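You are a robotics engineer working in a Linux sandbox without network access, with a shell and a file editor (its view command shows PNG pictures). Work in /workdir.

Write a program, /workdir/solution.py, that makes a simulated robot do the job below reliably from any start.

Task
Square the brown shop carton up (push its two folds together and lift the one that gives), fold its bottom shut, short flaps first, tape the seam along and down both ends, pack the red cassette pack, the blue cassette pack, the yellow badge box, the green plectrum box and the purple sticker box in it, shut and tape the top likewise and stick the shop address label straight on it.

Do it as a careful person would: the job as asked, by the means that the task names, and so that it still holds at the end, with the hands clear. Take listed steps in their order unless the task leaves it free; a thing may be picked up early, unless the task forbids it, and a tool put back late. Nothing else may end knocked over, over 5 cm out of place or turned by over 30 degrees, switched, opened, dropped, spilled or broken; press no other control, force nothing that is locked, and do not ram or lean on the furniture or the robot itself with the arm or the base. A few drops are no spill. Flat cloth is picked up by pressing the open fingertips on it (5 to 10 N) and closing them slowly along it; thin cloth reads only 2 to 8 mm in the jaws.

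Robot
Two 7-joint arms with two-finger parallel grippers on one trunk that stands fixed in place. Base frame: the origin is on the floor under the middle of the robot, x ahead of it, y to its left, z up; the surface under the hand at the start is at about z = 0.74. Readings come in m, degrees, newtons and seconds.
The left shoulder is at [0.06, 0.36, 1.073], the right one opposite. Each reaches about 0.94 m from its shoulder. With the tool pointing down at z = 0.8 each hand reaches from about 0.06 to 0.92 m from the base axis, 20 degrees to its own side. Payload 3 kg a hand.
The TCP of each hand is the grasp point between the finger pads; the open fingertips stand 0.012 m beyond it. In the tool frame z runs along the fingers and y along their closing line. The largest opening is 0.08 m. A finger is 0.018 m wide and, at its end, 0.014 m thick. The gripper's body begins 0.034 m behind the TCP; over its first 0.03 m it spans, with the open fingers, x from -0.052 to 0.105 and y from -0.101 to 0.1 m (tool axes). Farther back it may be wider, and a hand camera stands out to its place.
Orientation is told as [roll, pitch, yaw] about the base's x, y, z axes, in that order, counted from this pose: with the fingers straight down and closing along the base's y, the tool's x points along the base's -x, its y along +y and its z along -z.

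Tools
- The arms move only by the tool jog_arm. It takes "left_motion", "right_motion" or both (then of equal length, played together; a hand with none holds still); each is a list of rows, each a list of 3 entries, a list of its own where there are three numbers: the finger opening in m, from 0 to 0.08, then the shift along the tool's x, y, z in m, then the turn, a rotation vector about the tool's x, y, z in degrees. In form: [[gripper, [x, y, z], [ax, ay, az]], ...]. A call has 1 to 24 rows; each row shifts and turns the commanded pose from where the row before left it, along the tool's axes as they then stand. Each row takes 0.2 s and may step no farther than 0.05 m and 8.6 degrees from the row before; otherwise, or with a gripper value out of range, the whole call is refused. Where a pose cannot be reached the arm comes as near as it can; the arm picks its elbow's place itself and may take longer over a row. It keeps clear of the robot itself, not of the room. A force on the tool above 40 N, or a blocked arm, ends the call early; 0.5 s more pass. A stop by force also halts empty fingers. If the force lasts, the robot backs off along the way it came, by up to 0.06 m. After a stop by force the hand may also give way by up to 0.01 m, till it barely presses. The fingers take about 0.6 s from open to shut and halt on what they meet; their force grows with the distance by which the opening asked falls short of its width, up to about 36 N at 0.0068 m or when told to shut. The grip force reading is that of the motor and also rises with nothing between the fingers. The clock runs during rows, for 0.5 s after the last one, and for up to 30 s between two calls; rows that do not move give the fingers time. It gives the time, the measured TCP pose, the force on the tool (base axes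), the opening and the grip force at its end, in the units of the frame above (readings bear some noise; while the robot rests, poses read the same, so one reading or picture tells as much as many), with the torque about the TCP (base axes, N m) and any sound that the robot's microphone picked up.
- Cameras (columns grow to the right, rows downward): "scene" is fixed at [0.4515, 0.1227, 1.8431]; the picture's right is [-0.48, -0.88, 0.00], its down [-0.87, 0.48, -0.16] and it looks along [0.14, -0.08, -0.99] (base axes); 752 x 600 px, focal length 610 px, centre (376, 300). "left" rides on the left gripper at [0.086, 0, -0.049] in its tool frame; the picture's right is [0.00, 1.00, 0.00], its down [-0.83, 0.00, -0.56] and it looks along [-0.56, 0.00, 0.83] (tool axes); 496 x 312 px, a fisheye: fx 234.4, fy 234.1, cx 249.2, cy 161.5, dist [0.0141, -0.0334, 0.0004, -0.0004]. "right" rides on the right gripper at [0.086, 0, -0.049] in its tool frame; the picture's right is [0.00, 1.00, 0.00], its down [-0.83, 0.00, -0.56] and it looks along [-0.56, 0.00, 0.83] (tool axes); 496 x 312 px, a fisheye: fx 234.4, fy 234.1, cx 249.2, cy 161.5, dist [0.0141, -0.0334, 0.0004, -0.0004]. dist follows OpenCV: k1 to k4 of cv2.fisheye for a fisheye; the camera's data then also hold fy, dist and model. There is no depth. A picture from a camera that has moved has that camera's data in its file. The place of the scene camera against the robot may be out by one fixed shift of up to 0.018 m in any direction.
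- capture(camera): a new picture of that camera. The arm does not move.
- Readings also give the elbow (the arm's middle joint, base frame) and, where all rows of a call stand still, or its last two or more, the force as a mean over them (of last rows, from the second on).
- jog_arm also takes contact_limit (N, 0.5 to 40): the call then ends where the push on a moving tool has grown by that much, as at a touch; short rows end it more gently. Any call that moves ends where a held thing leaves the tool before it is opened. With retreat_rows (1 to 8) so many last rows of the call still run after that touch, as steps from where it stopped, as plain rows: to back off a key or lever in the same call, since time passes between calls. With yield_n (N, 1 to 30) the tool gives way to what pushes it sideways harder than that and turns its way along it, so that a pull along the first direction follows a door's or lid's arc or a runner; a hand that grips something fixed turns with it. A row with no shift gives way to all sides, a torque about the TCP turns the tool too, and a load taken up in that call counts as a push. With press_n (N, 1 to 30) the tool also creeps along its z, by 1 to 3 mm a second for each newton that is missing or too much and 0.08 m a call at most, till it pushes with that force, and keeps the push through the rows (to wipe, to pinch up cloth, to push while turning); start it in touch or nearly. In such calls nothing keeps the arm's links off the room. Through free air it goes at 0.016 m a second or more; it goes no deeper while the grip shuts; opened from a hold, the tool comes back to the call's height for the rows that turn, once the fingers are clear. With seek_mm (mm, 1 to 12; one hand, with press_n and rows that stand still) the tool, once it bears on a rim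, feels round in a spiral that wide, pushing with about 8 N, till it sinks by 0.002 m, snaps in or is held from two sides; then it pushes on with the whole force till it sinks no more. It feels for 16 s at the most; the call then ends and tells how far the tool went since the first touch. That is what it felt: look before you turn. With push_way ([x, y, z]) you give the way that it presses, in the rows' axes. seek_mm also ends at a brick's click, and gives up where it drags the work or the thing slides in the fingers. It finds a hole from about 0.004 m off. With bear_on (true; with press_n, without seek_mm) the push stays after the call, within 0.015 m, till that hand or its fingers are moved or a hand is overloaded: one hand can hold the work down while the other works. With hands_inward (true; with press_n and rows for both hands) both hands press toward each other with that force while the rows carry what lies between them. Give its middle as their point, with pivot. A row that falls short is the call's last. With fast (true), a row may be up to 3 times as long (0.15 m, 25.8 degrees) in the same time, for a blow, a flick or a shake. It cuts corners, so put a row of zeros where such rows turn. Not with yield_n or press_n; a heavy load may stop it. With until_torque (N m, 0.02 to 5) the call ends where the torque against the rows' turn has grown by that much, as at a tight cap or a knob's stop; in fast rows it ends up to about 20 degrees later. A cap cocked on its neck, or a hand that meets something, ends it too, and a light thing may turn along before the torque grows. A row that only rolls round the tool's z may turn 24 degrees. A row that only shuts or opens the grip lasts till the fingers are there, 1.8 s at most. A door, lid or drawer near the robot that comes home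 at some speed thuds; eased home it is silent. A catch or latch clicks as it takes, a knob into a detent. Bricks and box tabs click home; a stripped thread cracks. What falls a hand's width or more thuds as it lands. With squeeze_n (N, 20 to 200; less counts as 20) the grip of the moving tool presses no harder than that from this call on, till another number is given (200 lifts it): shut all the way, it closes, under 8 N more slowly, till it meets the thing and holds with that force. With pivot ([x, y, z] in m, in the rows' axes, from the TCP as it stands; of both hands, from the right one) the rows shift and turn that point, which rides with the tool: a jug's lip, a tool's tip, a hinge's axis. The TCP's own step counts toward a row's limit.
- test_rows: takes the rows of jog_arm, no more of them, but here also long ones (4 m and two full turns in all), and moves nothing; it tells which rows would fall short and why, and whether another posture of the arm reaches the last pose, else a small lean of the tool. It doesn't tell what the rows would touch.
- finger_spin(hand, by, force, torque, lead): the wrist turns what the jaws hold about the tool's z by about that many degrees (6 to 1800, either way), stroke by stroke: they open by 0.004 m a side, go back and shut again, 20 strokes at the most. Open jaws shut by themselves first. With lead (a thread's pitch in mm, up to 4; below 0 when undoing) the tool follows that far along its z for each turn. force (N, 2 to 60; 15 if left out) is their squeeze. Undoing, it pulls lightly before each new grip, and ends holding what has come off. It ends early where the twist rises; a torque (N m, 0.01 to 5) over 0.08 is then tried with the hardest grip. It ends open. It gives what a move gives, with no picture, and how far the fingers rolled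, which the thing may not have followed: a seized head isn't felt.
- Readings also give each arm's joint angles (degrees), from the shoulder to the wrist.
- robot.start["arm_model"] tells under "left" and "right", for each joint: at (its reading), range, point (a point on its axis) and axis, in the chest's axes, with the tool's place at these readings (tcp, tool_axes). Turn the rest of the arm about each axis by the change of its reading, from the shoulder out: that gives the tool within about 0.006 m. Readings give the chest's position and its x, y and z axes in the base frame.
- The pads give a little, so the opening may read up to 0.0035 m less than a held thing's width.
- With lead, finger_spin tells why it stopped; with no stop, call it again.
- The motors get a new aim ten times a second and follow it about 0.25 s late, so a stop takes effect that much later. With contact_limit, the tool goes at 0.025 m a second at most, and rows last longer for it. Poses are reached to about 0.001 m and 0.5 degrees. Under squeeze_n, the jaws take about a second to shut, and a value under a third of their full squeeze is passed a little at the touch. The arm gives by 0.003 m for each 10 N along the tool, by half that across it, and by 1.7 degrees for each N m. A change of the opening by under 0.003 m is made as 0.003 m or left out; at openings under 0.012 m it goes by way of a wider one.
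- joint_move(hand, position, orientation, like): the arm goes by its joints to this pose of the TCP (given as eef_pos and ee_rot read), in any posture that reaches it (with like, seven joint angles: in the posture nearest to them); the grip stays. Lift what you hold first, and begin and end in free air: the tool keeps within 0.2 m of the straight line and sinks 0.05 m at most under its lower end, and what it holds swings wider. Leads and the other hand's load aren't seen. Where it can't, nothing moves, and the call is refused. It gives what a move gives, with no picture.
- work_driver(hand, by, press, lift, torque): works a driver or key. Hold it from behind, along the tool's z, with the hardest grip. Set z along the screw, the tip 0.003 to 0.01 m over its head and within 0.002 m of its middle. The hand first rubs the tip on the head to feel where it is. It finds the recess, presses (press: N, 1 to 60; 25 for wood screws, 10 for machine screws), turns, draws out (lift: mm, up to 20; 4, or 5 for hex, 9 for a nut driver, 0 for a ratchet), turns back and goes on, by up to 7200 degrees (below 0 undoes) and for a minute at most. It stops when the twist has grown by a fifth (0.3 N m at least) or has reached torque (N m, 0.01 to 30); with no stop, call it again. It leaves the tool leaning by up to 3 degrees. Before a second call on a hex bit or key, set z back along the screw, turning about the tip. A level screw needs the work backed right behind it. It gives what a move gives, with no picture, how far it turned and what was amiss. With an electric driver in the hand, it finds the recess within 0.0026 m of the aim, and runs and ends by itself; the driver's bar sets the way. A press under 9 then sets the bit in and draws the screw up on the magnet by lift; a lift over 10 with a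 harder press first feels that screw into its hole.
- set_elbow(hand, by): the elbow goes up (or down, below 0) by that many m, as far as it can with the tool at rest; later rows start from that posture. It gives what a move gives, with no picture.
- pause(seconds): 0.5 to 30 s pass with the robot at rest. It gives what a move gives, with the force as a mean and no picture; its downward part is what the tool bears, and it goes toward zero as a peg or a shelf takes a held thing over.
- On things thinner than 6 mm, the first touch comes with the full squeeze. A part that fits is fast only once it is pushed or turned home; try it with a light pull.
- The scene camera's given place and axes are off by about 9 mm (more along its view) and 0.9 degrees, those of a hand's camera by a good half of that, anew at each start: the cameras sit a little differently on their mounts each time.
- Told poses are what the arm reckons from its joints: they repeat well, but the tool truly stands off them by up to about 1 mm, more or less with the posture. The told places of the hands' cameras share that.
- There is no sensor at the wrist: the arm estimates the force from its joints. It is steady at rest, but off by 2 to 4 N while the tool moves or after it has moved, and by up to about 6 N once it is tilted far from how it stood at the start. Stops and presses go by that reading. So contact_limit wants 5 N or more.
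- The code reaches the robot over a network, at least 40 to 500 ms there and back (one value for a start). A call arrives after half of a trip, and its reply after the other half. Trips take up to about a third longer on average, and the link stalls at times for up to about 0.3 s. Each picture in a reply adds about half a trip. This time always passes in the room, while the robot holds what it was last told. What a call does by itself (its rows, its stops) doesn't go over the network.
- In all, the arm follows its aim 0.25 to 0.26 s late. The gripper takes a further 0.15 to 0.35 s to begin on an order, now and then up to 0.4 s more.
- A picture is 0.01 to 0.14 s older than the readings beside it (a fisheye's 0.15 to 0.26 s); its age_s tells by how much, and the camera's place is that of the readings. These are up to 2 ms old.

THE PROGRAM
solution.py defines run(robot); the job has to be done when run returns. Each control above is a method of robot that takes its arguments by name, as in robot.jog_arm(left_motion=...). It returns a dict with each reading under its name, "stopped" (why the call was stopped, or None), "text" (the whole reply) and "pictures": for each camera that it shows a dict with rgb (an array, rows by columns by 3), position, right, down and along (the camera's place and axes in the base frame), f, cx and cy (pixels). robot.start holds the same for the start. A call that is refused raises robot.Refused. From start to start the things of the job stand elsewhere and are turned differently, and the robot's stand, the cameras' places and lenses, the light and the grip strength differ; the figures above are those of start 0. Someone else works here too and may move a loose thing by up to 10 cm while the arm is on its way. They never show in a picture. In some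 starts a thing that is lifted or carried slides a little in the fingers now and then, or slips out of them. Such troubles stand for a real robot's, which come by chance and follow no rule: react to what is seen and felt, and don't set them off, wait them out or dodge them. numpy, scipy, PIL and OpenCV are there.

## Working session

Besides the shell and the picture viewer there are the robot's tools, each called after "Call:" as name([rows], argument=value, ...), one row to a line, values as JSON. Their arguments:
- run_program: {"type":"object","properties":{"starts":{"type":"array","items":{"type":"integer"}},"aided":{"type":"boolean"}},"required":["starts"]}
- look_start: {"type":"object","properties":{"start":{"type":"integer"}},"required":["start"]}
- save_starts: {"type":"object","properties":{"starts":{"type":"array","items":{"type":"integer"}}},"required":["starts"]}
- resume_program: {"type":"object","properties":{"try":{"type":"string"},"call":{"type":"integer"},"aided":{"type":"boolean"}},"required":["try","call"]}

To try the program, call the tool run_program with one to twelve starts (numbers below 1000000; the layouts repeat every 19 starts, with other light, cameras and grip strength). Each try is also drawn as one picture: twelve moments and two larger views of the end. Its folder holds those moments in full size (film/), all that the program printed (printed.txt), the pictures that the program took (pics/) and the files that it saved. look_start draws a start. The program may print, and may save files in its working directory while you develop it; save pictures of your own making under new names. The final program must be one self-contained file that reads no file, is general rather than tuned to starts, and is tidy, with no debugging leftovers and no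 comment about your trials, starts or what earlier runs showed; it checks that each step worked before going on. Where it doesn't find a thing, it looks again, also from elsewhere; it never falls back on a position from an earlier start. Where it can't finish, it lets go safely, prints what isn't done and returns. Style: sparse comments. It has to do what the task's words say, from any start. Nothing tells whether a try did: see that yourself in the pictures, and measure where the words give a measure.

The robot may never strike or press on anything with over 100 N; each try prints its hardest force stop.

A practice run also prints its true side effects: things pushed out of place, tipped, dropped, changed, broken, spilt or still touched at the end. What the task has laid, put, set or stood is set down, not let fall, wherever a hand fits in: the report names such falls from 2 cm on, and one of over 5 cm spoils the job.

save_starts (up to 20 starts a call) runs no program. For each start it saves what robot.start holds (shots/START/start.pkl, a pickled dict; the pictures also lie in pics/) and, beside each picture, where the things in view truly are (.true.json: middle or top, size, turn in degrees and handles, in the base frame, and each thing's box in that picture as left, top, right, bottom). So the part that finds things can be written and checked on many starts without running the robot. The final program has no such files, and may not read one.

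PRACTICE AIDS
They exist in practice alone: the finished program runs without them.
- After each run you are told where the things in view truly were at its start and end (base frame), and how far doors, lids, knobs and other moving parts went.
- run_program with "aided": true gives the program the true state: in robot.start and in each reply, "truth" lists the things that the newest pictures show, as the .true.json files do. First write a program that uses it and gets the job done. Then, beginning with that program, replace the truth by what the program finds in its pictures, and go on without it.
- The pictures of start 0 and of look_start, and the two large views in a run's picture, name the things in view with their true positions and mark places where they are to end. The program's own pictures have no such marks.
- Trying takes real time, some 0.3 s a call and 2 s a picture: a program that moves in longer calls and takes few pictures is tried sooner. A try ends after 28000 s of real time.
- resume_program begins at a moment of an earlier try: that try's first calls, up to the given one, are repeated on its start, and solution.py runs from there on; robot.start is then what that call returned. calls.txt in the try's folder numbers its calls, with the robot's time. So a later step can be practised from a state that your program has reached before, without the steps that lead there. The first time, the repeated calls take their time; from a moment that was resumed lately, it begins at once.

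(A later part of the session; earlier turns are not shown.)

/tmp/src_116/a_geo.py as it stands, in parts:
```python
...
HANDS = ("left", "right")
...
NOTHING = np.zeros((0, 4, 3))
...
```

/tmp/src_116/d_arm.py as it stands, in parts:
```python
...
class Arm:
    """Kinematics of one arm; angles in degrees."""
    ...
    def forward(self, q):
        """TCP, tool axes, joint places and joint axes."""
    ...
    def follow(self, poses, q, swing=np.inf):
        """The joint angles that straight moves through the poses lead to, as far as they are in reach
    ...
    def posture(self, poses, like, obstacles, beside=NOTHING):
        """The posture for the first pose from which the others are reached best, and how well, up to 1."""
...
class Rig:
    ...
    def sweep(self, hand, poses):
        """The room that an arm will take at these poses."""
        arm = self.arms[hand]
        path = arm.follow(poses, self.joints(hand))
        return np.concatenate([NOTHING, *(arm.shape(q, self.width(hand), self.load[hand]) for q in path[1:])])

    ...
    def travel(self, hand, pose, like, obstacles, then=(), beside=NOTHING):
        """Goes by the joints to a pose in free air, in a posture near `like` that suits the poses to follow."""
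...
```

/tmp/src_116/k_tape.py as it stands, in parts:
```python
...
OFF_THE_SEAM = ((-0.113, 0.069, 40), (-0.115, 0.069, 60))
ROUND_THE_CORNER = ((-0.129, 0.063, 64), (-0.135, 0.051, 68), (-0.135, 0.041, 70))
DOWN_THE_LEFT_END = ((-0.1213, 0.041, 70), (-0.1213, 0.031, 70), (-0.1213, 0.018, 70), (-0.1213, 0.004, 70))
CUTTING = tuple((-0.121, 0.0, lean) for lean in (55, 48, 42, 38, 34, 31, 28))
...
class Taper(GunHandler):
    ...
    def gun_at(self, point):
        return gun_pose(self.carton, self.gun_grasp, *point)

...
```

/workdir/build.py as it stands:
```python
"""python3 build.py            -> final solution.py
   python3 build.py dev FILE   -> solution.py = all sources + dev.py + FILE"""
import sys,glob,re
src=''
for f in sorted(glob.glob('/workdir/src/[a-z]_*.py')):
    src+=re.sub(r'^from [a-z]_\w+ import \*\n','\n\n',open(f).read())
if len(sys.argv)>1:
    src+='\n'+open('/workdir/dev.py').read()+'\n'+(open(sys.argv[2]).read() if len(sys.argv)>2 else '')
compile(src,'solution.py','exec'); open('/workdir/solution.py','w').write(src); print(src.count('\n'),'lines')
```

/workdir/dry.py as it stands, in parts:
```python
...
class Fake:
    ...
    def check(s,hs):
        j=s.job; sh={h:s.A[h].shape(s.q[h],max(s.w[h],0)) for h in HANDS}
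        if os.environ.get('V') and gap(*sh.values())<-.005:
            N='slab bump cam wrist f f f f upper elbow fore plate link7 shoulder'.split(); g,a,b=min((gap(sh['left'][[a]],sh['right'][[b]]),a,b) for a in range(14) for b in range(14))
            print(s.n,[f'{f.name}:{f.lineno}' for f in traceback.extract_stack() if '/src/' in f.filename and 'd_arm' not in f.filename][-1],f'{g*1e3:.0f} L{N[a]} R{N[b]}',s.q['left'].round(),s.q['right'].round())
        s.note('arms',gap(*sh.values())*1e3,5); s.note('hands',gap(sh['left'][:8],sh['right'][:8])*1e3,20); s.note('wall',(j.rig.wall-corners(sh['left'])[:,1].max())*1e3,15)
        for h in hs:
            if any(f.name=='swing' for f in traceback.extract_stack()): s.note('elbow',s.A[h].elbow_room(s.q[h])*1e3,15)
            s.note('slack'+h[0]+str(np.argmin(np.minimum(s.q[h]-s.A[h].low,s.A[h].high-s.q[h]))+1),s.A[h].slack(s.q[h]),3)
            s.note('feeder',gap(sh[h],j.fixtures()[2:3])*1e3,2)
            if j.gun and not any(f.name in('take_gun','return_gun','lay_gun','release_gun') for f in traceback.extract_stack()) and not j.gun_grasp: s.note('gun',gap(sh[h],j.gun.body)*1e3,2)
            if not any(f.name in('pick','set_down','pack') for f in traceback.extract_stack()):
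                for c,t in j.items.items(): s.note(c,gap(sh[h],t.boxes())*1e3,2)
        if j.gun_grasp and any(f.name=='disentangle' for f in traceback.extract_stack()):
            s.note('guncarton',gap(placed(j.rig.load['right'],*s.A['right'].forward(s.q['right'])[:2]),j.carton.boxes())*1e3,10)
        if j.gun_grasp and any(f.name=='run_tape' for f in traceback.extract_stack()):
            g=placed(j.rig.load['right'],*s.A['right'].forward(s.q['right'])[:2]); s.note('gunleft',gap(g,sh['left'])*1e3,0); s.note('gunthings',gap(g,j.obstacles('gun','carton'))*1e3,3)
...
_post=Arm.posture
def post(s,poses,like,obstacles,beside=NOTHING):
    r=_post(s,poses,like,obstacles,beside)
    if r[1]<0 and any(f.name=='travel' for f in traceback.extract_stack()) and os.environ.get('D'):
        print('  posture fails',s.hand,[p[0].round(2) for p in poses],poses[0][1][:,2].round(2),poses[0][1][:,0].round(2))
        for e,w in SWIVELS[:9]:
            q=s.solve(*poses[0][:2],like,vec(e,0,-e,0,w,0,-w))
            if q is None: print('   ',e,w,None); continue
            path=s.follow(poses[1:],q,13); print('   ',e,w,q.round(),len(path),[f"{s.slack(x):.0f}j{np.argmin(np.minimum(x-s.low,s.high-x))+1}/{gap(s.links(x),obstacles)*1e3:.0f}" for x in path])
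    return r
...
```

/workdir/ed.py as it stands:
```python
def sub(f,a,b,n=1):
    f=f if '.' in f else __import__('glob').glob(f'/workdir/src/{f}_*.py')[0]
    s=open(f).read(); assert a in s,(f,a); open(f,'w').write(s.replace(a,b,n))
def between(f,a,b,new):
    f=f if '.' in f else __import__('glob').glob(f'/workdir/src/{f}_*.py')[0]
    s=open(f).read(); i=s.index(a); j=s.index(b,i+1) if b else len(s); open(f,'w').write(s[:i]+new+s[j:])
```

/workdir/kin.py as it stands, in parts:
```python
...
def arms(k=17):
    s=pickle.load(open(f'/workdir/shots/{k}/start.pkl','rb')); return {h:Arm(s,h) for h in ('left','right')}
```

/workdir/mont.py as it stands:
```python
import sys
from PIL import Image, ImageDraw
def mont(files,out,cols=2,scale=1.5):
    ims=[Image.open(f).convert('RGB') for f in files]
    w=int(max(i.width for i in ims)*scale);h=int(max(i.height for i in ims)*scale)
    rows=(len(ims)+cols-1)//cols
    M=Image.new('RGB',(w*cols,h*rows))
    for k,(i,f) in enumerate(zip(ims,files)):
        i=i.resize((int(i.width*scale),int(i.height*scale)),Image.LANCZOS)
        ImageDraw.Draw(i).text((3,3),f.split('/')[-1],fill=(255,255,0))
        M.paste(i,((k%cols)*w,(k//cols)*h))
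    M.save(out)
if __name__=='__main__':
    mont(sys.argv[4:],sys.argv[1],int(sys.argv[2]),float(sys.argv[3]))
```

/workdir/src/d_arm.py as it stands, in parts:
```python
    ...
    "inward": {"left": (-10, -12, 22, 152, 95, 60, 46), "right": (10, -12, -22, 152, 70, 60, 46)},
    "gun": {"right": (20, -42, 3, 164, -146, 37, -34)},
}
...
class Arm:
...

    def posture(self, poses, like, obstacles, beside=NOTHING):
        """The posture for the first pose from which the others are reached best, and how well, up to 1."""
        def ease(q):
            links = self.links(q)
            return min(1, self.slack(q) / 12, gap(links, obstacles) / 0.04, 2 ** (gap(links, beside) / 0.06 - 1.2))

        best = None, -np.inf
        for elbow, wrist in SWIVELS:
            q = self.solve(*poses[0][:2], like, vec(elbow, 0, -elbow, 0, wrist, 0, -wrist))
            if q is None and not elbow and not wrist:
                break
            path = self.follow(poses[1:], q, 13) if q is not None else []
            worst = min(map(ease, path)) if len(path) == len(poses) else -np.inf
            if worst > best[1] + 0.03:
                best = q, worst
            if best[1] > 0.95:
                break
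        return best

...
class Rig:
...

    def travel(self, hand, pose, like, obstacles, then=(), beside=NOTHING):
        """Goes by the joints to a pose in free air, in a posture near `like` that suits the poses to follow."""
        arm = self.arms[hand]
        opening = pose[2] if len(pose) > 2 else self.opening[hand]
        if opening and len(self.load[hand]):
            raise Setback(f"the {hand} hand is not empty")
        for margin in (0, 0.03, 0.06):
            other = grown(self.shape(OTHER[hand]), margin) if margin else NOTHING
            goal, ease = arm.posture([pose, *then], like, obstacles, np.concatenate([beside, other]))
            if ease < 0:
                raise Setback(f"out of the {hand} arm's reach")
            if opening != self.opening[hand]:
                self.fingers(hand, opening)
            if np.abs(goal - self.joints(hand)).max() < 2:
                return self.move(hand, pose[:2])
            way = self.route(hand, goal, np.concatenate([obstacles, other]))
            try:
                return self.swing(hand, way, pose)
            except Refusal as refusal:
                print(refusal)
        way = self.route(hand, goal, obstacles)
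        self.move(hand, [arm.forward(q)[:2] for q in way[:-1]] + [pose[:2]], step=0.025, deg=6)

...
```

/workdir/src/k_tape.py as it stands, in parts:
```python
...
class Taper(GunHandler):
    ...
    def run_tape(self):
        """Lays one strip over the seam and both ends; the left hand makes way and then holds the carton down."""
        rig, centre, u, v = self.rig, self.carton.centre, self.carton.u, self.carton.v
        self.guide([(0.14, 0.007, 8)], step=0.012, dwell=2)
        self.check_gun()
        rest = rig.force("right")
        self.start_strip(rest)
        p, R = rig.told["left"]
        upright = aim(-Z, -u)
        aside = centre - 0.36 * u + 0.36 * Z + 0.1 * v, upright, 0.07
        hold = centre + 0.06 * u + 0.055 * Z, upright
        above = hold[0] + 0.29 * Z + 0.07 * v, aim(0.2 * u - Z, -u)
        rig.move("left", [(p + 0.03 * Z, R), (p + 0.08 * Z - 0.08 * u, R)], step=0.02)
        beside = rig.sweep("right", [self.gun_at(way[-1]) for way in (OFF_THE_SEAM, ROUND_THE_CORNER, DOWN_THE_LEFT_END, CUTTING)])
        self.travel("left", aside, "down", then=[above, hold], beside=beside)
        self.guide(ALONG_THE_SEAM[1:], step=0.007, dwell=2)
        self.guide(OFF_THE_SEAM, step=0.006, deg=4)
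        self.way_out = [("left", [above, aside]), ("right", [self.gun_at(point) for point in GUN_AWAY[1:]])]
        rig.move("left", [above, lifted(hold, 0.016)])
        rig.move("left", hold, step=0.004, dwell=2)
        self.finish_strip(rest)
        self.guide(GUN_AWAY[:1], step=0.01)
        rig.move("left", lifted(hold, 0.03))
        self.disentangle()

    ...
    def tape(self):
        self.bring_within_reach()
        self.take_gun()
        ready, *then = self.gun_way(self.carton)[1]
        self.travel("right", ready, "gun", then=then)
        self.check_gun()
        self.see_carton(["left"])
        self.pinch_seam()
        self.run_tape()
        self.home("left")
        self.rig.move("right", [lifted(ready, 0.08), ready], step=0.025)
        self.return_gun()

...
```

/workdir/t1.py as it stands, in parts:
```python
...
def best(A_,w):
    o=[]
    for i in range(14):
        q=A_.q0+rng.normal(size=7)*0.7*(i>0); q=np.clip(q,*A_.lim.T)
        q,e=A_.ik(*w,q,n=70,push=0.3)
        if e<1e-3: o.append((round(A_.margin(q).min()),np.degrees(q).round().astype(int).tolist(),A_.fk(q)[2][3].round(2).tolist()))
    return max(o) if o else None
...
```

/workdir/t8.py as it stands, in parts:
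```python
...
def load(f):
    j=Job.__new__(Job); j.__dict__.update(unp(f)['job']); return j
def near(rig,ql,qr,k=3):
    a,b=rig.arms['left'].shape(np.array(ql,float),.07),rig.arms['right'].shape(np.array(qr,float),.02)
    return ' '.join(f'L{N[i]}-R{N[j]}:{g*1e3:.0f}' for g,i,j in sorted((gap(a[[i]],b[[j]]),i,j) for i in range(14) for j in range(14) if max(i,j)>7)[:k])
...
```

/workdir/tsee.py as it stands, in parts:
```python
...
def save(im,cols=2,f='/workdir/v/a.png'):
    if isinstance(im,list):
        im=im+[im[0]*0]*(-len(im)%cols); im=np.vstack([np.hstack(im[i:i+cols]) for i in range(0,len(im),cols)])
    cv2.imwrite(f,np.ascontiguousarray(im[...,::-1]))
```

```bash
cd /workdir && python3 - <<'E'
from ed import *
sub('d','"gun": {"right": (20, -42, 3, 164, -146, 37, -34)},','"gun": {"right": (45, -42, -22, 164, -146, 37, -34)},')
sub('d','def posture(self, poses, like, obstacles, beside=NOTHING):','def posture(self, poses, like, obstacles, beside=NOTHING, enough=0.95):')
sub('d','if best[1] > 0.95:','if best[1] > enough:')
sub('d','def travel(self, hand, pose, like, obstacles, then=(), beside=NOTHING):','def travel(self, hand, pose, like, obstacles, then=(), beside=NOTHING, enough=0.95):')
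sub('d','np.concatenate([beside, other]))\n','np.concatenate([beside, other]), enough)\n')
sub('k','self.travel("right", ready, "gun", then=then)','self.travel("right", ready, "gun", then=then, enough=0.3)')
sub('k','''beside = rig.sweep("right", [self.gun_at(way[-1]) for way in (OFF_THE_SEAM, ROUND_THE_CORNER, DOWN_THE_LEFT_END, CUTTING)])''','''ends = OFF_THE_SEAM[-1], ROUND_THE_CORNER[-1], DOWN_THE_LEFT_END[-1], CUTTING[3]
        beside = rig.sweep("right", list(map(self.gun_at, ends)))''')
E
sed -i 's/^def post(s,poses,like,obstacles,beside=NOTHING):/def post(s,poses,like,obstacles,beside=NOTHING,*a):/; s/r=_post(s,poses,like,obstacles,beside)/r=_post(s,poses,like,obstacles,beside,*a)/' dry.py
sed -i "s/s.note('arms',gap(\*sh.values())\*1e3,5)/s.note('arms',gap(*sh.values())*1e3,15)/" dry.py
seq 0 18 | xargs -P2 -I{} sh -c 'STOP=5 W=500 python3 dry.py {} 2>&1 | tail -1' | grep -o "^[0-9]* \[.*\]\|arms@[a-z_>]*\(tape\|guide\|strip\|disen\)[a-z_>T]*=-*[0-9]*\|!!.*\|slack[^ ]*" | tr '\n' ' ' | sed -E 's/ ([0-9]+ \[)/\n\1/g; s/arms@//g'
```

```text
1 [  0.485  -0.06  -90.   ] tape>run_tape=15 finish_strip>guide=3 run_tape>guide=11
0 [  0.485  -0.04  -90.   ] tape>run_tape=5 finish_strip>guide=-11 run_tape>guide=-4
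2 [  0.53  -0.06 -90.  ] tape>run_tape=6 finish_strip>guide=-14 run_tape>guide=-4
3 [  0.44  -0.06 -90.  ] run_tape>guide=-8 tape>run_tape=-5 finish_strip>guide=-11 meet_left_end>guide=9 run_tape>disentangle=8
4 [  0.485  -0.08  -90.   ] finish_strip>guide=3 run_tape>guide=11
5 [  0.47  -0.06 -90.  ] run_tape>guide=1 tape>run_tape=8 finish_strip>guide=-5
6 [  0.47  -0.08 -90.  ] slackl4@travel>swing=3 tape>run_tape=9 finish_strip>guide=-4 run_tape>guide=2
8 [  0.53  -0.06 -90.  ] tape>run_tape=6 finish_strip>guide=-14 run_tape>guide=-4
7 [  0.44  -0.14 -90.  ] finish_strip>guide=4 meet_left_end>guide=13 run_tape>guide=14 tape>run_tape=14
9 [  0.485  -0.06  -90.   ] tape>run_tape=15 finish_strip>guide=3 run_tape>guide=11
10 [  0.455  -0.08  -90.   ] run_tape>guide=1 tape>run_tape=6 finish_strip>guide=-4
11 [  0.53  -0.06 -90.  ] tape>run_tape=6 finish_strip>guide=-14 run_tape>guide=-4
12 [  0.485  -0.08  -90.   ] finish_strip>guide=3 run_tape>guide=11
14 [  0.455  -0.06  -90.   ] run_tape>guide=-1 tape>run_tape=3 finish_strip>guide=-6 run_tape>disentangle=7
13 [  0.53  -0.06 -90.  ] tape>run_tape=6 finish_strip>guide=-14 run_tape>guide=-4
16 [  0.47  -0.06 -90.  ] run_tape>guide=1 tape>run_tape=8 finish_strip>guide=-5 run_tape>disentangle=15
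15 [  0.44  -0.12 -90.  ] run_tape>guide=8 tape>run_tape=10 finish_strip>guide=6 meet_left_end>guide=11
17 [  0.485  -0.06  -90.   ] tape>run_tape=15 finish_strip>guide=3 run_tape>guide=11
18 [  0.53  -0.06 -90.  ] tape>run_tape=6 finish_strip>guide=-14 run_tape>guide=-4 
```

```bash
cd /workdir && sed -i "s/if os.environ.get('V') and gap(\*sh.values())<-.005:/if os.environ.get('V') and gap(*sh.values())<float(os.environ['V'])*1e-3:/" dry.py; printf '3\n0\n2\n5\n' | xargs -P2 -I{} sh -c 'V=8 STOP=5 W=100 python3 dry.py {} > /tmp/d{}.txt 2>&1'; cat /tmp/d3.txt /tmp/d0.txt /tmp/d2.txt /tmp/d5.txt | sed 's/\. / /g; s/  */ /g' | cut -c1-130; grep -n "" src/k_tape.py | sed -n '105,140p' | cut -c1-100
```

```text
54 open_up:174 3 Lfore Rlink7 [ 27 28 12 137 103 20 -153.] [ 14 9 27 137 -39 76 -24.]
55 open_up:175 -1 Lfore Rlink7 [ 27 28 12 137 103 20 -153.] [ 15 11 27 136 -39 77 -23.]
170 run_tape:140 -3 Lfore Rfore [ 22 23 31 112 -15 49 -28.] [ 61 27 14 103 -89 87 -112.]
171 run_tape:141 -3 Lfore Rfore [ 23 24 30 113 -16 47 -28.] [ 61 27 14 103 -89 87 -112.]
171 run_tape:141 -3 Lfore Rfore [ 23 24 30 113 -16 47 -28.] [ 61 27 14 103 -89 87 -112.]
172 guide:39 -0 Lfore Rfore [ 23 24 30 113 -16 47 -28.] [ 62 31 13 99 -89 89 -115.]
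172 guide:39 3 Lfore Rfore [ 23 24 30 113 -16 47 -28.] [ 63 34 13 96 -90 90 -117.]
172 guide:39 6 Lfore Rfore [ 23 24 30 113 -16 47 -28.] [ 64 37 13 93 -90 91 -119.]
175 guide:39 4 Lfore Rfore [ 23 24 30 113 -16 47 -28.] [ 61 32 13 103 -90 86 -104.]
175 guide:39 3 Lfore Rfore [ 23 24 30 113 -16 47 -28.] [ 61 31 13 104 -90 86 -102.]
176 guide:39 -0 Lfore Rfore [ 23 24 30 113 -16 47 -28.] [ 59 27 14 108 -89 83 -97.]
176 guide:39 -1 Lfore Rfore [ 23 24 30 113 -16 47 -28.] [ 59 26 14 109 -89 82 -96.]
177 guide:39 -4 Lfore Rfore [ 23 24 30 113 -16 47 -28.] [ 57 22 14 113 -89 79 -90.]
177 guide:39 -4 Lfore Rfore [ 23 24 30 113 -16 47 -28.] [ 57 22 14 113 -89 79 -90.]
178 guide:39 -6 Lfore Rfore [ 23 24 30 113 -16 47 -28.] [ 56 19 14 116 -89 77 -86.]
178 guide:39 -6 Lfore Rfore [ 23 24 30 113 -16 47 -28.] [ 56 19 14 116 -89 77 -86.]
179 guide:39 -8 Lfore Rfore [ 23 24 30 113 -16 47 -28.] [ 56 16 14 119 -89 75 -83.]
179 guide:39 -8 Lfore Rfore [ 23 24 30 113 -16 47 -28.] [ 56 16 14 119 -89 75 -83.]
180 guide:39 -9 Lfore Rfore [ 23 24 30 113 -16 47 -28.] [ 55 14 14 121 -90 73 -80.]
181 guide:39 -11 Lfore Rfore [ 23 24 30 113 -16 47 -28.] [ 54 12 13 123 -90 71 -77.]
182 guide:39 -8 Lfore Rfore [ 23 24 30 113 -16 47 -28.] [ 56 19 14 115 -89 77 -85.]
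182 guide:39 -6 Lfore Rfore [ 23 24 30 113 -16 47 -28.] [ 58 25 14 108 -89 80 -92.]
183 run_tape:144 -5 Lfore Rfore [ 22 21 32 112 -14 51 -29.] [ 58 25 14 108 -89 80 -92.]
3 [ 0.44 -0.06 -90 ] s0.07 n206 9s arms@square>open_up=-1 arms@run_tape>guide=-8 arms@tape>run_t
213 run_tape:140 7 Lfore Rfore [ 11 28 40 108 -23 52 -28.] [ 66 32 4 95 -87 82 -115.]
214 run_tape:141 6 Lfore Rfore [ 11 29 39 109 -24 50 -28.] [ 66 32 4 95 -87 82 -115.]
214 run_tape:141 6 Lfore Rfore [ 11 29 39 109 -24 50 -28.] [ 66 32 4 95 -87 82 -115.]
220 guide:39 3 Lfore Rfore [ 11 29 39 109 -24 50 -28.] [ 63 26 4 106 -89 74 -93.]
220 guide:39 3 Lfore Rfore [ 11 29 39 109 -24 50 -28.] [ 63 26 4 106 -89 74 -93.]
221 guide:39 -2 Lfore Rfore [ 11 29 39 109 -24 50 -28.] [ 62 24 4 108 -89 72 -89.]
221 guide:39 -2 Lfore Rfore [ 11 29 39 109 -24 50 -28.] [ 62 24 4 108 -89 72 -89.]
222 guide:39 -5 Lfore Rfore [ 11 29 39 109 -24 50 -28.] [ 61 21 4 111 -90 70 -85.]
222 guide:39 -5 Lfore Rfore [ 11 29 39 109 -24 50 -28.] [ 61 21 4 111 -90 70 -85.]
223 guide:39 -8 Lfore Rfore [ 11 29 39 109 -24 50 -28.] [ 61 19 4 113 -90 68 -82.]
224 guide:39 -11 Lfore Rfore [ 11 29 39 109 -24 50 -28.] [ 60 17 3 116 -91 67 -79.]
225 guide:39 -4 Lfore Rfore [ 11 29 39 109 -24 50 -28.] [ 62 24 4 107 -89 72 -88.]
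225 guide:39 2 Lfore Rfore [ 11 29 39 109 -24 50 -28.] [ 63 29 5 100 -88 75 -95.]
226 run_tape:144 5 Lfore Rfore [ 10 27 41 108 -21 53 -29.] [ 63 29 5 100 -88 75 -95.]
0 [ 0.485 -0.04 -90 ] s0.07 n249 7s arms@bend_corners>sweep=12 arms@tape>run_tape=5 arms@finis
177 run_tape:141 6 Lfore Rfore [ 6 42 48 96 -35 59 -24.] [ 67 32 -3 95 -88 76 -116.]
177 run_tape:141 6 Lfore Rfore [ 6 42 48 96 -35 59 -24.] [ 67 32 -3 95 -88 76 -116.]
183 guide:39 4 Lfore Rfore [ 6 42 48 96 -35 59 -24.] [ 64 27 -3 105 -90 68 -93.]
183 guide:39 4 Lfore Rfore [ 6 42 48 96 -35 59 -24.] [ 64 27 -3 105 -90 68 -93.]
184 guide:39 -1 Lfore Rfore [ 6 42 48 96 -35 59 -24.] [ 63 24 -4 108 -91 66 -89.]
184 guide:39 -1 Lfore Rfore [ 6 42 48 96 -35 59 -24.] [ 63 24 -4 108 -91 66 -89.]
185 guide:39 -6 Lfore Rfore [ 6 42 48 96 -35 59 -24.] [ 63 22 -4 111 -91 64 -85.]
185 guide:39 -6 Lfore Rfore [ 6 42 48 96 -35 59 -24.] [ 63 22 -4 111 -91 64 -85.]
186 guide:39 -10 Lfore Rfore [ 6 42 48 96 -35 59 -24.] [ 62 20 -4 113 -92 62 -82.]
187 guide:39 -14 Lfore Rfore [ 6 42 48 96 -35 59 -24.] [ 62 18 -4 115 -93 61 -79.]
188 guide:39 -4 Lfore Rfore [ 6 42 48 96 -35 59 -24.] [ 63 24 -3 107 -90 66 -89.]
188 guide:39 4 Lfore Rfore [ 6 42 48 96 -35 59 -24.] [ 65 30 -3 100 -88 69 -96.]
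2 [ 0.53 -0.06 -90 ] s0.143 n211 6s arms@bend_corners>sweep=9 arms@tape>run_tape=6 arms@finish_s
191 guide:39 7 Lfore Rfore [ 13 31 40 107 -25 51 -25.] [ 60 23 7 111 -90 75 -91.]
191 guide:39 7 Lfore Rfore [ 13 31 40 107 -25 51 -25.] [ 60 23 7 111 -90 75 -91.]
192 guide:39 3 Lfore Rfore [ 13 31 40 107 -25 51 -25.] [ 60 20 7 114 -90 73 -87.]
192 guide:39 3 Lfore Rfore [ 13 31 40 107 -25 51 -25.] [ 60 20 7 114 -90 73 -87.]
193 guide:39 -0 Lfore Rfore [ 13 31 40 107 -25 51 -25.] [ 59 18 7 117 -90 71 -83.]
193 guide:39 -0 Lfore Rfore [ 13 31 40 107 -25 51 -25.] [ 59 18 7 117 -90 71 -83.]
194 guide:39 -3 Lfore Rfore [ 13 31 40 107 -25 51 -25.] [ 58 16 7 119 -91 69 -80.]
195 guide:39 -5 Lfore Rfore [ 13 31 40 107 -25 51 -25.] [ 57 14 7 121 -91 68 -77.]
196 guide:39 1 Lfore Rfore [ 13 31 40 107 -25 51 -25.] [ 60 21 7 113 -90 73 -86.]
196 guide:39 6 Lfore Rfore [ 13 31 40 107 -25 51 -25.] [ 61 26 8 106 -89 76 -93.]
197 run_tape:144 8 Lfore Rfore [ 12 28 42 107 -23 54 -26.] [ 61 26 8 106 -89 76 -93.]
5 [ 0.47 -0.06 -90 ] s0.143 n220 7s arms@square>open_up=13 arms@bend_corners>sweep=13 arms@run_t
105:            self.guide(ROUND_THE_CORNER[-1:], step=0.004, dwell=1)
106:        else:
107:            raise Setback("the roller does not get past the carton's edge")
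108:        height = (self.roller() - self.carton.centre)[2]
109:        self.guide([point for point in DOWN_THE_LEFT_END if point[1] < height - 0.003], step=0.0
110:        rig.sounds.clear()
111:        for _ in range(2):
112:            for point in CUTTING:
113:                self.guide([point], step=0.005, deg=3, dwell=2)
114:                if rig.heard("snap"):
115:                    return
116:                if norm(rig.force("right") - rest) > 25:
117:                    break
118:            self.meet_left_end(CUTTING[0], rest)
119:        print("The blade was not heard cutting the tape.")
120:
121:    def run_tape(self):
122:        """Lays one strip over the seam and both ends; the left hand makes way and then holds th
123:        rig, centre, u, v = self.rig, self.carton.centre, self.carton.u, self.carton.v
124:        self.guide([(0.14, 0.007, 8)], step=0.012, dwell=2)
125:        self.check_gun()
126:        rest = rig.force("right")
127:        self.start_strip(rest)
128:        p, R = rig.told["left"]
129:        upright = aim(-Z, -u)
130:        aside = centre - 0.36 * u + 0.36 * Z + 0.1 * v, upright, 0.07
131:        hold = centre + 0.06 * u + 0.055 * Z, upright
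132:        above = hold[0] + 0.29 * Z + 0.07 * v, aim(0.2 * u - Z, -u)
133:        rig.move("left", [(p + 0.03 * Z, R), (p + 0.08 * Z - 0.08 * u, R)], step=0.02)
134:        ends = OFF_THE_SEAM[-1], ROUND_THE_CORNER[-1], DOWN_THE_LEFT_END[-1], CUTTING[3]
135:        beside = rig.sweep("right", list(map(self.gun_at, ends)))
136:        self.travel("left", aside, "down", then=[above, hold], beside=beside)
137:        self.guide(ALONG_THE_SEAM[1:], step=0.007, dwell=2)
138:        self.guide(OFF_THE_SEAM, step=0.006, deg=4)
139:        self.way_out = [("left", [above, aside]), ("right", [self.gun_at(point) for point in GUN
140:        rig.move("left", [above, lifted(hold, 0.016)])
```

```bash
cd /workdir && for r in 112_start17 112_start7 113_start17 113_start15 114_start7 115_start13; do echo == $r; [ -f runs/$r/all.txt ] && grep "jog_a L .*r-*[01],-*[01],-[89].* w69" runs/$r/all.txt | cut -c1-90 | awk '{print $1,$5,$7}' | tr '\n' ';'; echo; done; sed -n '280,288p' runs/114_start7/all.txt | cut -c1-200
```

```text
== 112_start17

== 112_start7

== 113_start17

== 113_start15
251 438,-177,939 F-1,1,-1;252 438,-178,931 F-1,6,16;262 504,250,1227 F0,0,-1;627 442,17,820 F1,-0,-2;629 439,-52,940 F0,1,-2;
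== 114_start7
283 442,-193,940 F-0,2,-0;284 442,-194,930 F-1,4,16;292 442,-193,953 F-0,1,-1;293 509,233,1228 F1,0,-0;630 430,-199,861 F-0,1,-1;631 431,-198,851 F-3,4,14;637 431,-198,874 F1,1,-1;638 559,214,1149 F0,1,1;666 443,-2,820 F-0,1,1;667 437,-102,820 F-1,2,0;668 439,-71,940 F-0,0,-1;
== 115_start13
220 530,-115,939 F1,1,1;221 531,-115,931 F-1,6,19;229 530,-115,952 F2,1,1;230 608,310,1227 F1,-0,2;
320 t634 joint R 448,-356,1051 r25,-16,40 F-2,0,1 w0.0 g25 q6,-22,-16,144,23,68,-64  _to:1867>see_carton:1746>bring_both:1086
321 t636 joint R 446,-350,1038 r40,9,-3 F-2,0,-0 w0.0 g25 q5,-18,-19,145,34,72,-22  _to:1867>see_carton:1746>bring_both:1086
322 t638 joint R 451,-346,1033 r32,44,-45 F-1,1,-1 w0.0 g25 q5,-14,-23,144,44,76,19  _to:1867>see_carton:1746>bring_both:1086
323 t640 joint R 462,-348,1033 r-29,58,-126 F-1,0,-1 w0.0 g25 q2,-10,-24,144,55,80,60  _to:1867>see_carton:1746>bring_both:1086
324 t645 jog_a L 419,96,1070 r-0,-16,-86 F1,1,-1 w0.0 g0 q16,-23,15,144,25,51,-69  _carton:1746>bring_both:1087>fingers:949
325 t647 joint L 405,81,1050 r-32,-8,-18 F1,1,-2 w0.0 g0 q12,-23,19,149,51,51,-23  _to:1867>see_carton:1746>bring_both:1087
326 t649 joint L 408,73,1039 r-38,34,36 F1,1,-2 w0.0 g0 q4,-22,24,152,77,52,22  _to:1867>see_carton:1746>bring_both:1087
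327 t651 joint L 426,81,1033 r28,59,136 F0,0,-5 w0.0 g0 q-1,-22,27,156,102,52,68  _to:1867>see_carton:1746>bring_both:1087
328 t652 pause L 426,81,1033 r29,59,136 F0,0,-5 w0.0 g0 q-1,-22,27,156,102,52,68 R 462,-348,1032 r-29,59,-126 F-2,0,-0 w0.0 g25 q2,-10,-24,144,55,80,60  turn_to:1867>see_carton:1747>pause:876
```

```bash
cd /workdir && cat > solution.py <<'E'
def run(robot):
    s=robot.start
    for k in s:
        if k.startswith(('left','right','time','stopped')): print(k,s[k])
    print([l for l in s['text'].splitlines() if 'heard' in l])
    for c in ('scene','left','right'): robot.capture(camera=c)['pictures'][c]['rgb']
E
```

```text
(no output)
```

Call:
resume_program(try="116_start43", call=237, aided=true)

```text
start 43: the program ran to its end; ended at 440 s after 3 calls; force stops 1, the hardest at 40 N; side effects: shop carton back bottom is still touched; shop carton front bottom is still touched; shop gun is still touched; picture: runs/117_start43/film.png
truly, at the start (base frame, m): brown shop carton middle [0.481, -0.12, 0.742], turned -101.0 degrees; red cassette pack middle [0.44, 0.095, 0.775], turned 75.0 degrees; brown shop carton inside top [0.44, -0.112, 0.823], turned -101.0 degrees; blue cassette pack middle [0.574, 0.16, 0.775], turned 84.0 degrees; yellow badge box middle [0.71, 0.223, 0.757], turned -173.0 degrees; green plectrum box middle [0.684, -0.098, 0.753], turned 129.0 degrees; purple sticker box middle [0.776, -0.09, 0.755], turned -23.0 degrees; shop address label middle [0.718, 0.058, 0.815], turned -103.0 degrees; label feeder middle [0.744, 0.052, 0.777], turned -103.0 degrees; brown shop carton back top flap middle [0.539, -0.293, 0.751], turned to 0.0 degrees (shut 90.0, open 0.0); brown shop carton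 right top flap middle [0.529, -0.322, 0.745], turned to -0.0 degrees (shut 90.0, open 0.0); brown shop carton front top flap middle [0.569, -0.136, 0.742], turned to 0.0 degrees (shut 90.0, open 0.0); brown shop carton left top flap middle [0.57, -0.106, 0.748], turned to 0.0 degrees (shut 90.0, open 0.0); brown shop carton back wall middle [0.452, -0.277, 0.751], turned to 178.0 degrees (shut 90.0, open 0.0); brown shop carton right wall middle [0.446, -0.306, 0.745], turned to 2.0 degrees (shut 90.0, open 0.0); brown shop carton left wall middle [0.487, -0.09, 0.748], turned to 2.0 degrees (shut 90.0, open 0.0)
truly, at the end (base frame, m): brown shop carton middle [0.384, -0.055, 0.869], turned -89.0 degrees; red cassette pack middle [0.529, 0.31, 0.775], turned 1.0 degrees; brown shop carton inside top [0.465, -0.054, 0.911], turned -89.0 degrees; blue cassette pack middle [0.67, 0.349, 0.775], turned 91.0 degrees; yellow badge box middle [0.71, 0.223, 0.757], turned -173.0 degrees; green plectrum box middle [0.684, -0.098, 0.753], turned 129.0 degrees; purple sticker box middle [0.776, -0.09, 0.755], turned -23.0 degrees; shop address label middle [0.718, 0.058, 0.815], turned -103.0 degrees; brown shop carton right bottom flap middle [0.468, -0.128, 0.913], turned to 90.0 degrees (shut 90.0, open 0.0); red tape gun middle [0.461, 0.181, 0.984], turned -91.0 degrees; brown shop carton back bottom flap middle [0.507, -0.06, 0.917], turned to 90.3 degrees (shut 90.0, open 0.0); brown shop carton right wall middle [0.467, -0.169, 0.869], turned to 87.7 degrees (shut 90.0, open 0.0); brown shop carton front bottom flap middle [0.424, -0.055, 0.917], turned to 90.3 degrees (shut 90.0, open 0.0); brown shop carton back wall middle [0.547, -0.059, 0.869], turned to 92.3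 degrees (shut 90.0, open 0.0); brown shop carton right top flap middle [0.466, -0.169, 0.784], turned to -0.0 degrees (shut 90.0, open 0.0); brown shop carton back top flap middle [0.546, -0.059, 0.78], turned to 1.0 degrees (shut 90.0, open 0.0)
truly, parts that move: brown shop carton back top flap turns from 90 (shut) to 0 (open) degrees: 0 at the start, 0 to 1 on the way, 1 at the end; brown shop carton right top flap turns from 90 (shut) to 0 (open) degrees: -0 at the start, -0 to -0 on the way, -0 at the end; brown shop carton front top flap turns from 90 (shut) to 0 (open) degrees: 0 at the start, -1.4 to 0.2 on the way, -1.3 at the end; brown shop carton left top flap turns from 90 (shut) to 0 (open) degrees: 0 at the start, 0 to 0 on the way, 0 at the end; brown shop carton back wall turns from 90 (shut) to 0 (open) degrees: 178 at the start, 45 to 178 on the way, 92.3 at the end; brown shop carton right wall turns from 90 (shut) to 0 (open) degrees: 2 at the start, 2 to 135 on the way, 87.7 at the end; brown shop carton left wall turns from 90 (shut) to 0 (open) degrees: 2 at the start, 2 to 97.3 on the way, 87.7 at the end; brown shop carton back bottom flap turns from 90 (shut) to 0 (open) degrees: 0 at the start, -3.3 to 90.3 on the way, 90.3 at the end
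stopped stopped in row 8 (left hand): the force on the tool passed its limit at 40 N (the readings are from after the stop); the commanded pose is now the measured one
time 439.7
left_eef_pos [0.4664, -0.12, 0.9306]
left_ee_rot [0.0, -0.2, -89.8]
left_force [-0.5, 0.5, 0.4]
left_wrist_torque [-0.1, 0.15, 0.19]
left_width 0.0697
left_grip_force 0.5
left_joint angles [14.5, 28.6, 38.6, 108.1, -22.4, 50.8, -25.6]
left_elbow [0.2481, 0.2579, 1.32]
right_eef_pos [0.4613, 0.2196, 0.9815]
right_ee_rot [82.9, 20.1, -109.1]
right_force [1.3, 4.9, -2.4]
right_wrist_torque [0.52, 0.24, -0.5]
right_width 0.022
right_grip_force 28.3
right_joint angles [58.8, 41.2, 16.5, 92.5, -94.3, 91.3, -117.6]
right_elbow [0.179, -0.1189, 1.259]
right joints allow a turn about the tool's z of [90.0, -90.0]
stopped in row 8 (left hand) the force on the tool passed its limit at 40 N (the readings are from after the stop); the commanded pose is now the measured one
['heard: rip']
```

```bash
cd /workdir && cat > /tmp/a.py <<'E'
import sys; sys.path.insert(0,'/workdir')
from t8 import *
j=load('runs/115_start13/s5.pkl'); rig=j.rig
st=pickle.load(open('shots/5/start.pkl','rb')); rig.arms={h:Arm(st,h) for h in HANDS}
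L=(14.5, 28.6, 38.6, 108.1, -22.4, 50.8, -25.6);R=np.array((58.8, 41.2, 16.5, 92.5, -94.3, 91.3, -117.6))
print(near(rig,L,R,5)); a=rig.arms['right']; p,Rr=a.forward(R)[:2]; print(p)
for dz in (-.01,-.02,.02): print(dz,near(rig,L,a.follow([(p+dz*Z,Rr)],R)[-1],3))
E
python3 /tmp/a.py; ls runs/117_start43/pics; python3 mont.py v/a.png 2 1.3 runs/117_start43/pics/*_scene.png runs/117_start43/pics/*left.png runs/117_start43/pics/*right.png
```

```text
Lfore-Rfore:19 Lupper-Rlink7:47 Lshoulder-Rlink7:68 Lfore-Relbow:79 Lelbow-Rfore:81
[0.461 0.22  0.98 ]
-0.01 Lfore-Rfore:20 Lupper-Rlink7:51 Lshoulder-Rlink7:69
-0.02 Lfore-Rfore:21 Lupper-Rlink7:56 Lshoulder-Rlink7:71
0.02 Lfore-Rfore:16 Lupper-Rlink7:38 Lshoulder-Rlink7:66
281_scene.json
281_scene.png
282_left.json
282_left.png
283_right.json
283_right.png
```

View /workdir/runs/117_start43/film.png

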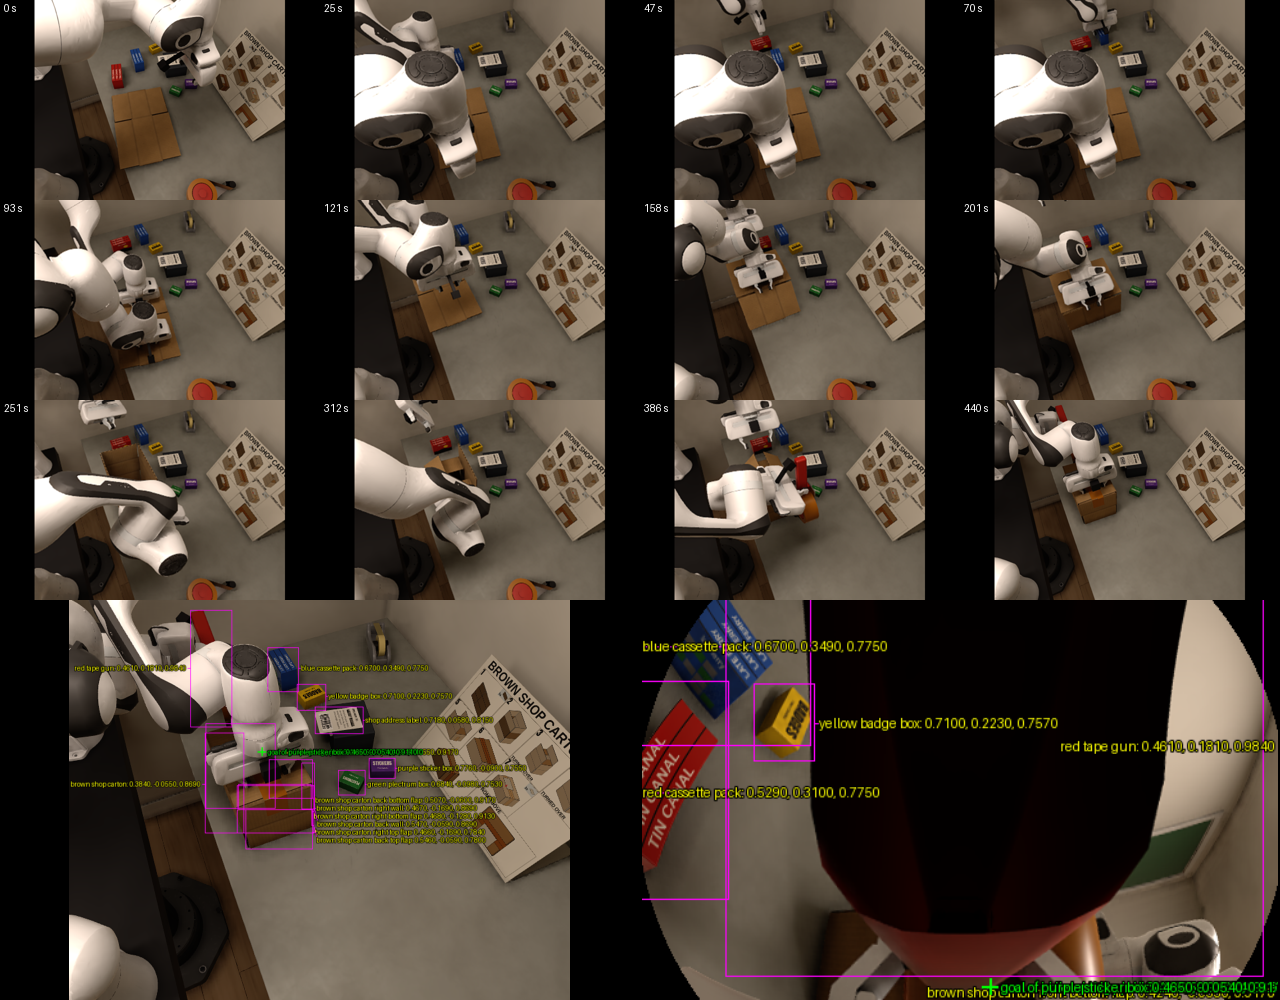

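```bash
cd /workdir && python3 - <<'E'
from PIL import Image
fs=[(38,379,380),(38,748,749),(43,303,304),(43,672,673)]
M=Image.new('RGB',(4*360,2*330))
for k,(s,a,b) in enumerate(fs):
    for r,f in enumerate((f'{a}_left',f'{b}_right')):
        M.paste(Image.open(f'runs/116_start{s}/pics/{f}.png').convert('RGB').crop((160,50,340,215)).resize((360,330),Image.LANCZOS).point(lambda x:min(255,x*1.6)),(k*360,r*330))
M.save('v/a.png')
E
```

```text
(no output)
```

View /workdir/v/a.png

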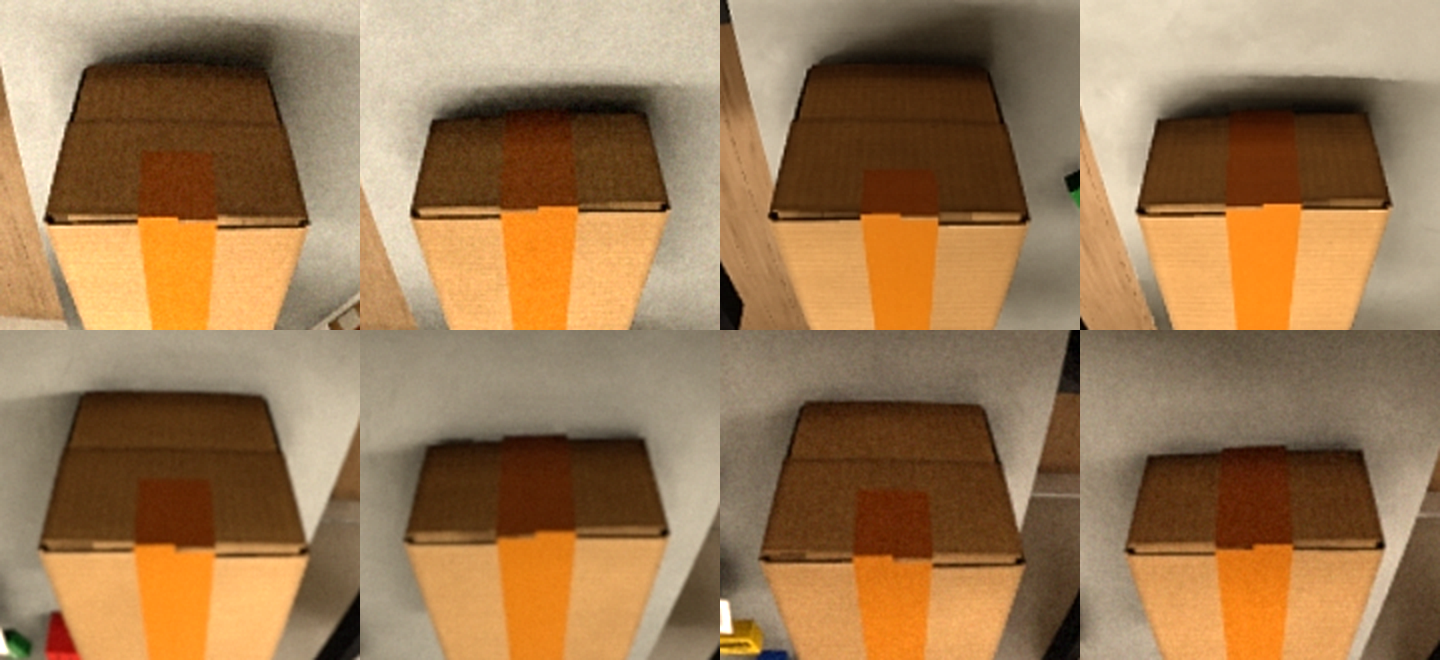

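```bash
cd /workdir && python3 build.py dev x_job.py && cat cfg.py
```

```text
2836 lines
CFG.update(stop=99,tries=3)
```

Call:
run_program(starts=[41,42], aided=true)

```text
start 41: the program ran to its end; ended at 1348 s after 617 calls; force stops 0; side effects: none; picture: runs/118_start41/film.png
truly, at the start (base frame, m): brown shop carton middle [0.506, -0.06, 0.742], turned -70.0 degrees; red cassette pack middle [0.429, 0.153, 0.775], turned 2.0 degrees; brown shop carton inside top [0.466, -0.075, 0.823], turned -70.0 degrees; blue cassette pack middle [0.472, 0.356, 0.775], turned 29.0 degrees; yellow badge box middle [0.666, 0.009, 0.757], turned -42.0 degrees; green plectrum box middle [0.659, 0.325, 0.753], turned -68.0 degrees; purple sticker box middle [0.756, -0.229, 0.755], turned -75.0 degrees; shop address label middle [0.615, 0.201, 0.815], turned -120.0 degrees; label feeder middle [0.638, 0.188, 0.777], turned -120.0 degrees; brown shop carton back bottom flap middle [0.477, -0.241, 0.751], turned to 0.0 degrees (shut 90.0, open 0.0); brown shop carton back wall middle [0.56, -0.21, 0.751], turned to 178.0 degrees (shut 90.0, open 0.0); brown shop carton right bottom flap middle [0.491, -0.268, 0.745], turned to -0.0 degrees (shut 90.0, open 0.0); brown shop carton right wall middle [0.571, -0.239, 0.745], turned to 2.0 degrees (shut 90.0, open 0.0); brown shop carton back top flap middle [0.644, -0.18, 0.751], turned to 0.0 degrees (shut 90.0, open 0.0); brown shop carton right top flap middle [0.65, -0.21, 0.745], turned to -0.0 degrees (shut 90.0, open 0.0); brown shop carton front bottom flap middle [0.422, -0.091, 0.742], turned to 0.0 degrees (shut 90.0, open 0.0)
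truly, at the end (base frame, m): brown shop carton middle [0.518, -0.033, 0.79], turned -89.0 degrees; shop address label middle [0.475, -0.041, 0.84], turned -179.0 degrees; brown shop carton left top flap middle [0.436, 0.034, 0.834], turned to 89.9 degrees (shut 90.0, open 0.0); brown shop carton left wall middle [0.433, 0.074, 0.79], turned to 88.0 degrees (shut 90.0, open 0.0); brown shop carton right top flap middle [0.437, -0.109, 0.834], turned to 89.9 degrees (shut 90.0, open 0.0); brown shop carton right wall middle [0.439, -0.149, 0.79], turned to 88.0 degrees (shut 90.0, open 0.0); red tape gun middle [0.624, -0.468, 0.769], turned 6.0 degrees
truly, parts that move: brown shop carton back bottom flap turns from 90 (shut) to 0 (open) degrees: 0 at the start, 0 to 90.3 on the way, 90 at the end; brown shop carton back wall turns from 90 (shut) to 0 (open) degrees: 178 at the start, 45 to 178 on the way, 92 at the end; brown shop carton right bottom flap turns from 90 (shut) to 0 (open) degrees: -0 at the start, -0 to 91.9 on the way, 89.7 at the end; brown shop carton right wall turns from 90 (shut) to 0 (open) degrees: 2 at the start, 2 to 135 on the way, 88 at the end; brown shop carton back top flap turns from 90 (shut) to 0 (open) degrees: 0 at the start, -111.3 to 90.3 on the way, 90.2 at the end; brown shop carton right top flap turns from 90 (shut) to 0 (open) degrees: -0 at the start, -124.9 to 93 on the way, 89.9 at the end; brown shop carton front bottom flap turns from 90 (shut) to 0 (open) degrees: 0 at the start, 0 to 90.3 on the way, 90 at the end; brown shop carton front top flap turns from 90 (shut) to 0 (open) degrees: 0 at the start, -111.1 to 90.3 on the way, 90.2 at the end

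start 42: the program ran to its end; ended at 1388 s after 733 calls; force stops 0; side effects: none; picture: runs/118_start42/film.png
truly, at the start (base frame, m): brown shop carton middle [0.47, -0.082, 0.742], turned -88.0 degrees; red cassette pack middle [0.517, 0.155, 0.775], turned -113.0 degrees; brown shop carton inside top [0.428, -0.083, 0.823], turned -88.0 degrees; blue cassette pack middle [0.498, 0.313, 0.775], turned 127.0 degrees; yellow badge box middle [0.755, -0.036, 0.757], turned -106.0 degrees; green plectrum box middle [0.762, 0.224, 0.753], turned 164.0 degrees; purple sticker box middle [0.728, -0.178, 0.755], turned -155.0 degrees; shop address label middle [0.645, 0.118, 0.815], turned -90.0 degrees; brown shop carton back top flap middle [0.563, -0.239, 0.751], turned to 0.0 degrees (shut 90.0, open 0.0); brown shop carton back wall middle [0.474, -0.241, 0.751], turned to 178.0 degrees (shut 90.0, open 0.0); brown shop carton right top flap middle [0.56, -0.269, 0.745], turned to -0.0 degrees (shut 90.0, open 0.0); brown shop carton right wall middle [0.475, -0.272, 0.745], turned to 2.0 degrees (shut 90.0, open 0.0); brown shop carton back bottom flap middle [0.385, -0.244, 0.751], turned to 0.0 degrees (shut 90.0, open 0.0); brown shop carton right bottom flap middle [0.39, -0.274, 0.745], turned to -0.0 degrees (shut 90.0, open 0.0); red tape gun middle [0.635, -0.452, 0.769], turned 12.0 degrees; brown shop carton front top flap middle [0.559, -0.079, 0.742], turned to 0.0 degrees (shut 90.0, open 0.0)
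truly, at the end (base frame, m): brown shop carton middle [0.562, -0.16, 0.79], turned -89.0 degrees; shop address label middle [0.518, -0.171, 0.84], turned -180.0 degrees; brown shop carton right top flap middle [0.48, -0.235, 0.834], turned to 89.9 degrees (shut 90.0, open 0.0); brown shop carton right wall middle [0.481, -0.276, 0.79], turned to 88.0 degrees (shut 90.0, open 0.0); brown shop carton back top flap middle [0.439, -0.167, 0.838], turned to 90.2 degrees (shut 90.0, open 0.0); brown shop carton front top flap middle [0.521, -0.161, 0.838], turned to 90.2 degrees (shut 90.0, open 0.0); brown shop carton back wall middle [0.398, -0.168, 0.79], turned to 92.0 degrees (shut 90.0, open 0.0); brown shop carton left top flap middle [0.48, -0.093, 0.834], turned to 89.9 degrees (shut 90.0, open 0.0); red tape gun middle [0.635, -0.452, 0.769], turned 12.0 degrees
truly, parts that move: brown shop carton back top flap turns from 90 (shut) to 0 (open) degrees: 0 at the start, -110.7 to 90.3 on the way, 90.2 at the end; brown shop carton back wall turns from 90 (shut) to 0 (open) degrees: 178 at the start, 45 to 178 on the way, 92 at the end; brown shop carton right top flap turns from 90 (shut) to 0 (open) degrees: -0 at the start, -125.8 to 92 on the way, 89.9 at the end; brown shop carton right wall turns from 90 (shut) to 0 (open) degrees: 2 at the start, 2 to 135 on the way, 88 at the end; brown shop carton back bottom flap turns from 90 (shut) to 0 (open) degrees: 0 at the start, -0.1 to 90.3 on the way, 90 at the end; brown shop carton right bottom flap turns from 90 (shut) to 0 (open) degrees: -0 at the start, -0 to 92.5 on the way, 89.7 at the end; brown shop carton front top flap turns from 90 (shut) to 0 (open) degrees: 0 at the start, -111.3 to 90.3 on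 the way, 90.2 at the end; brown shop carton left top flap turns from 90 (shut) to 0 (open) degrees: 0 at the start, -124.8 to 92.2 on the way, 89.9 at the end
```

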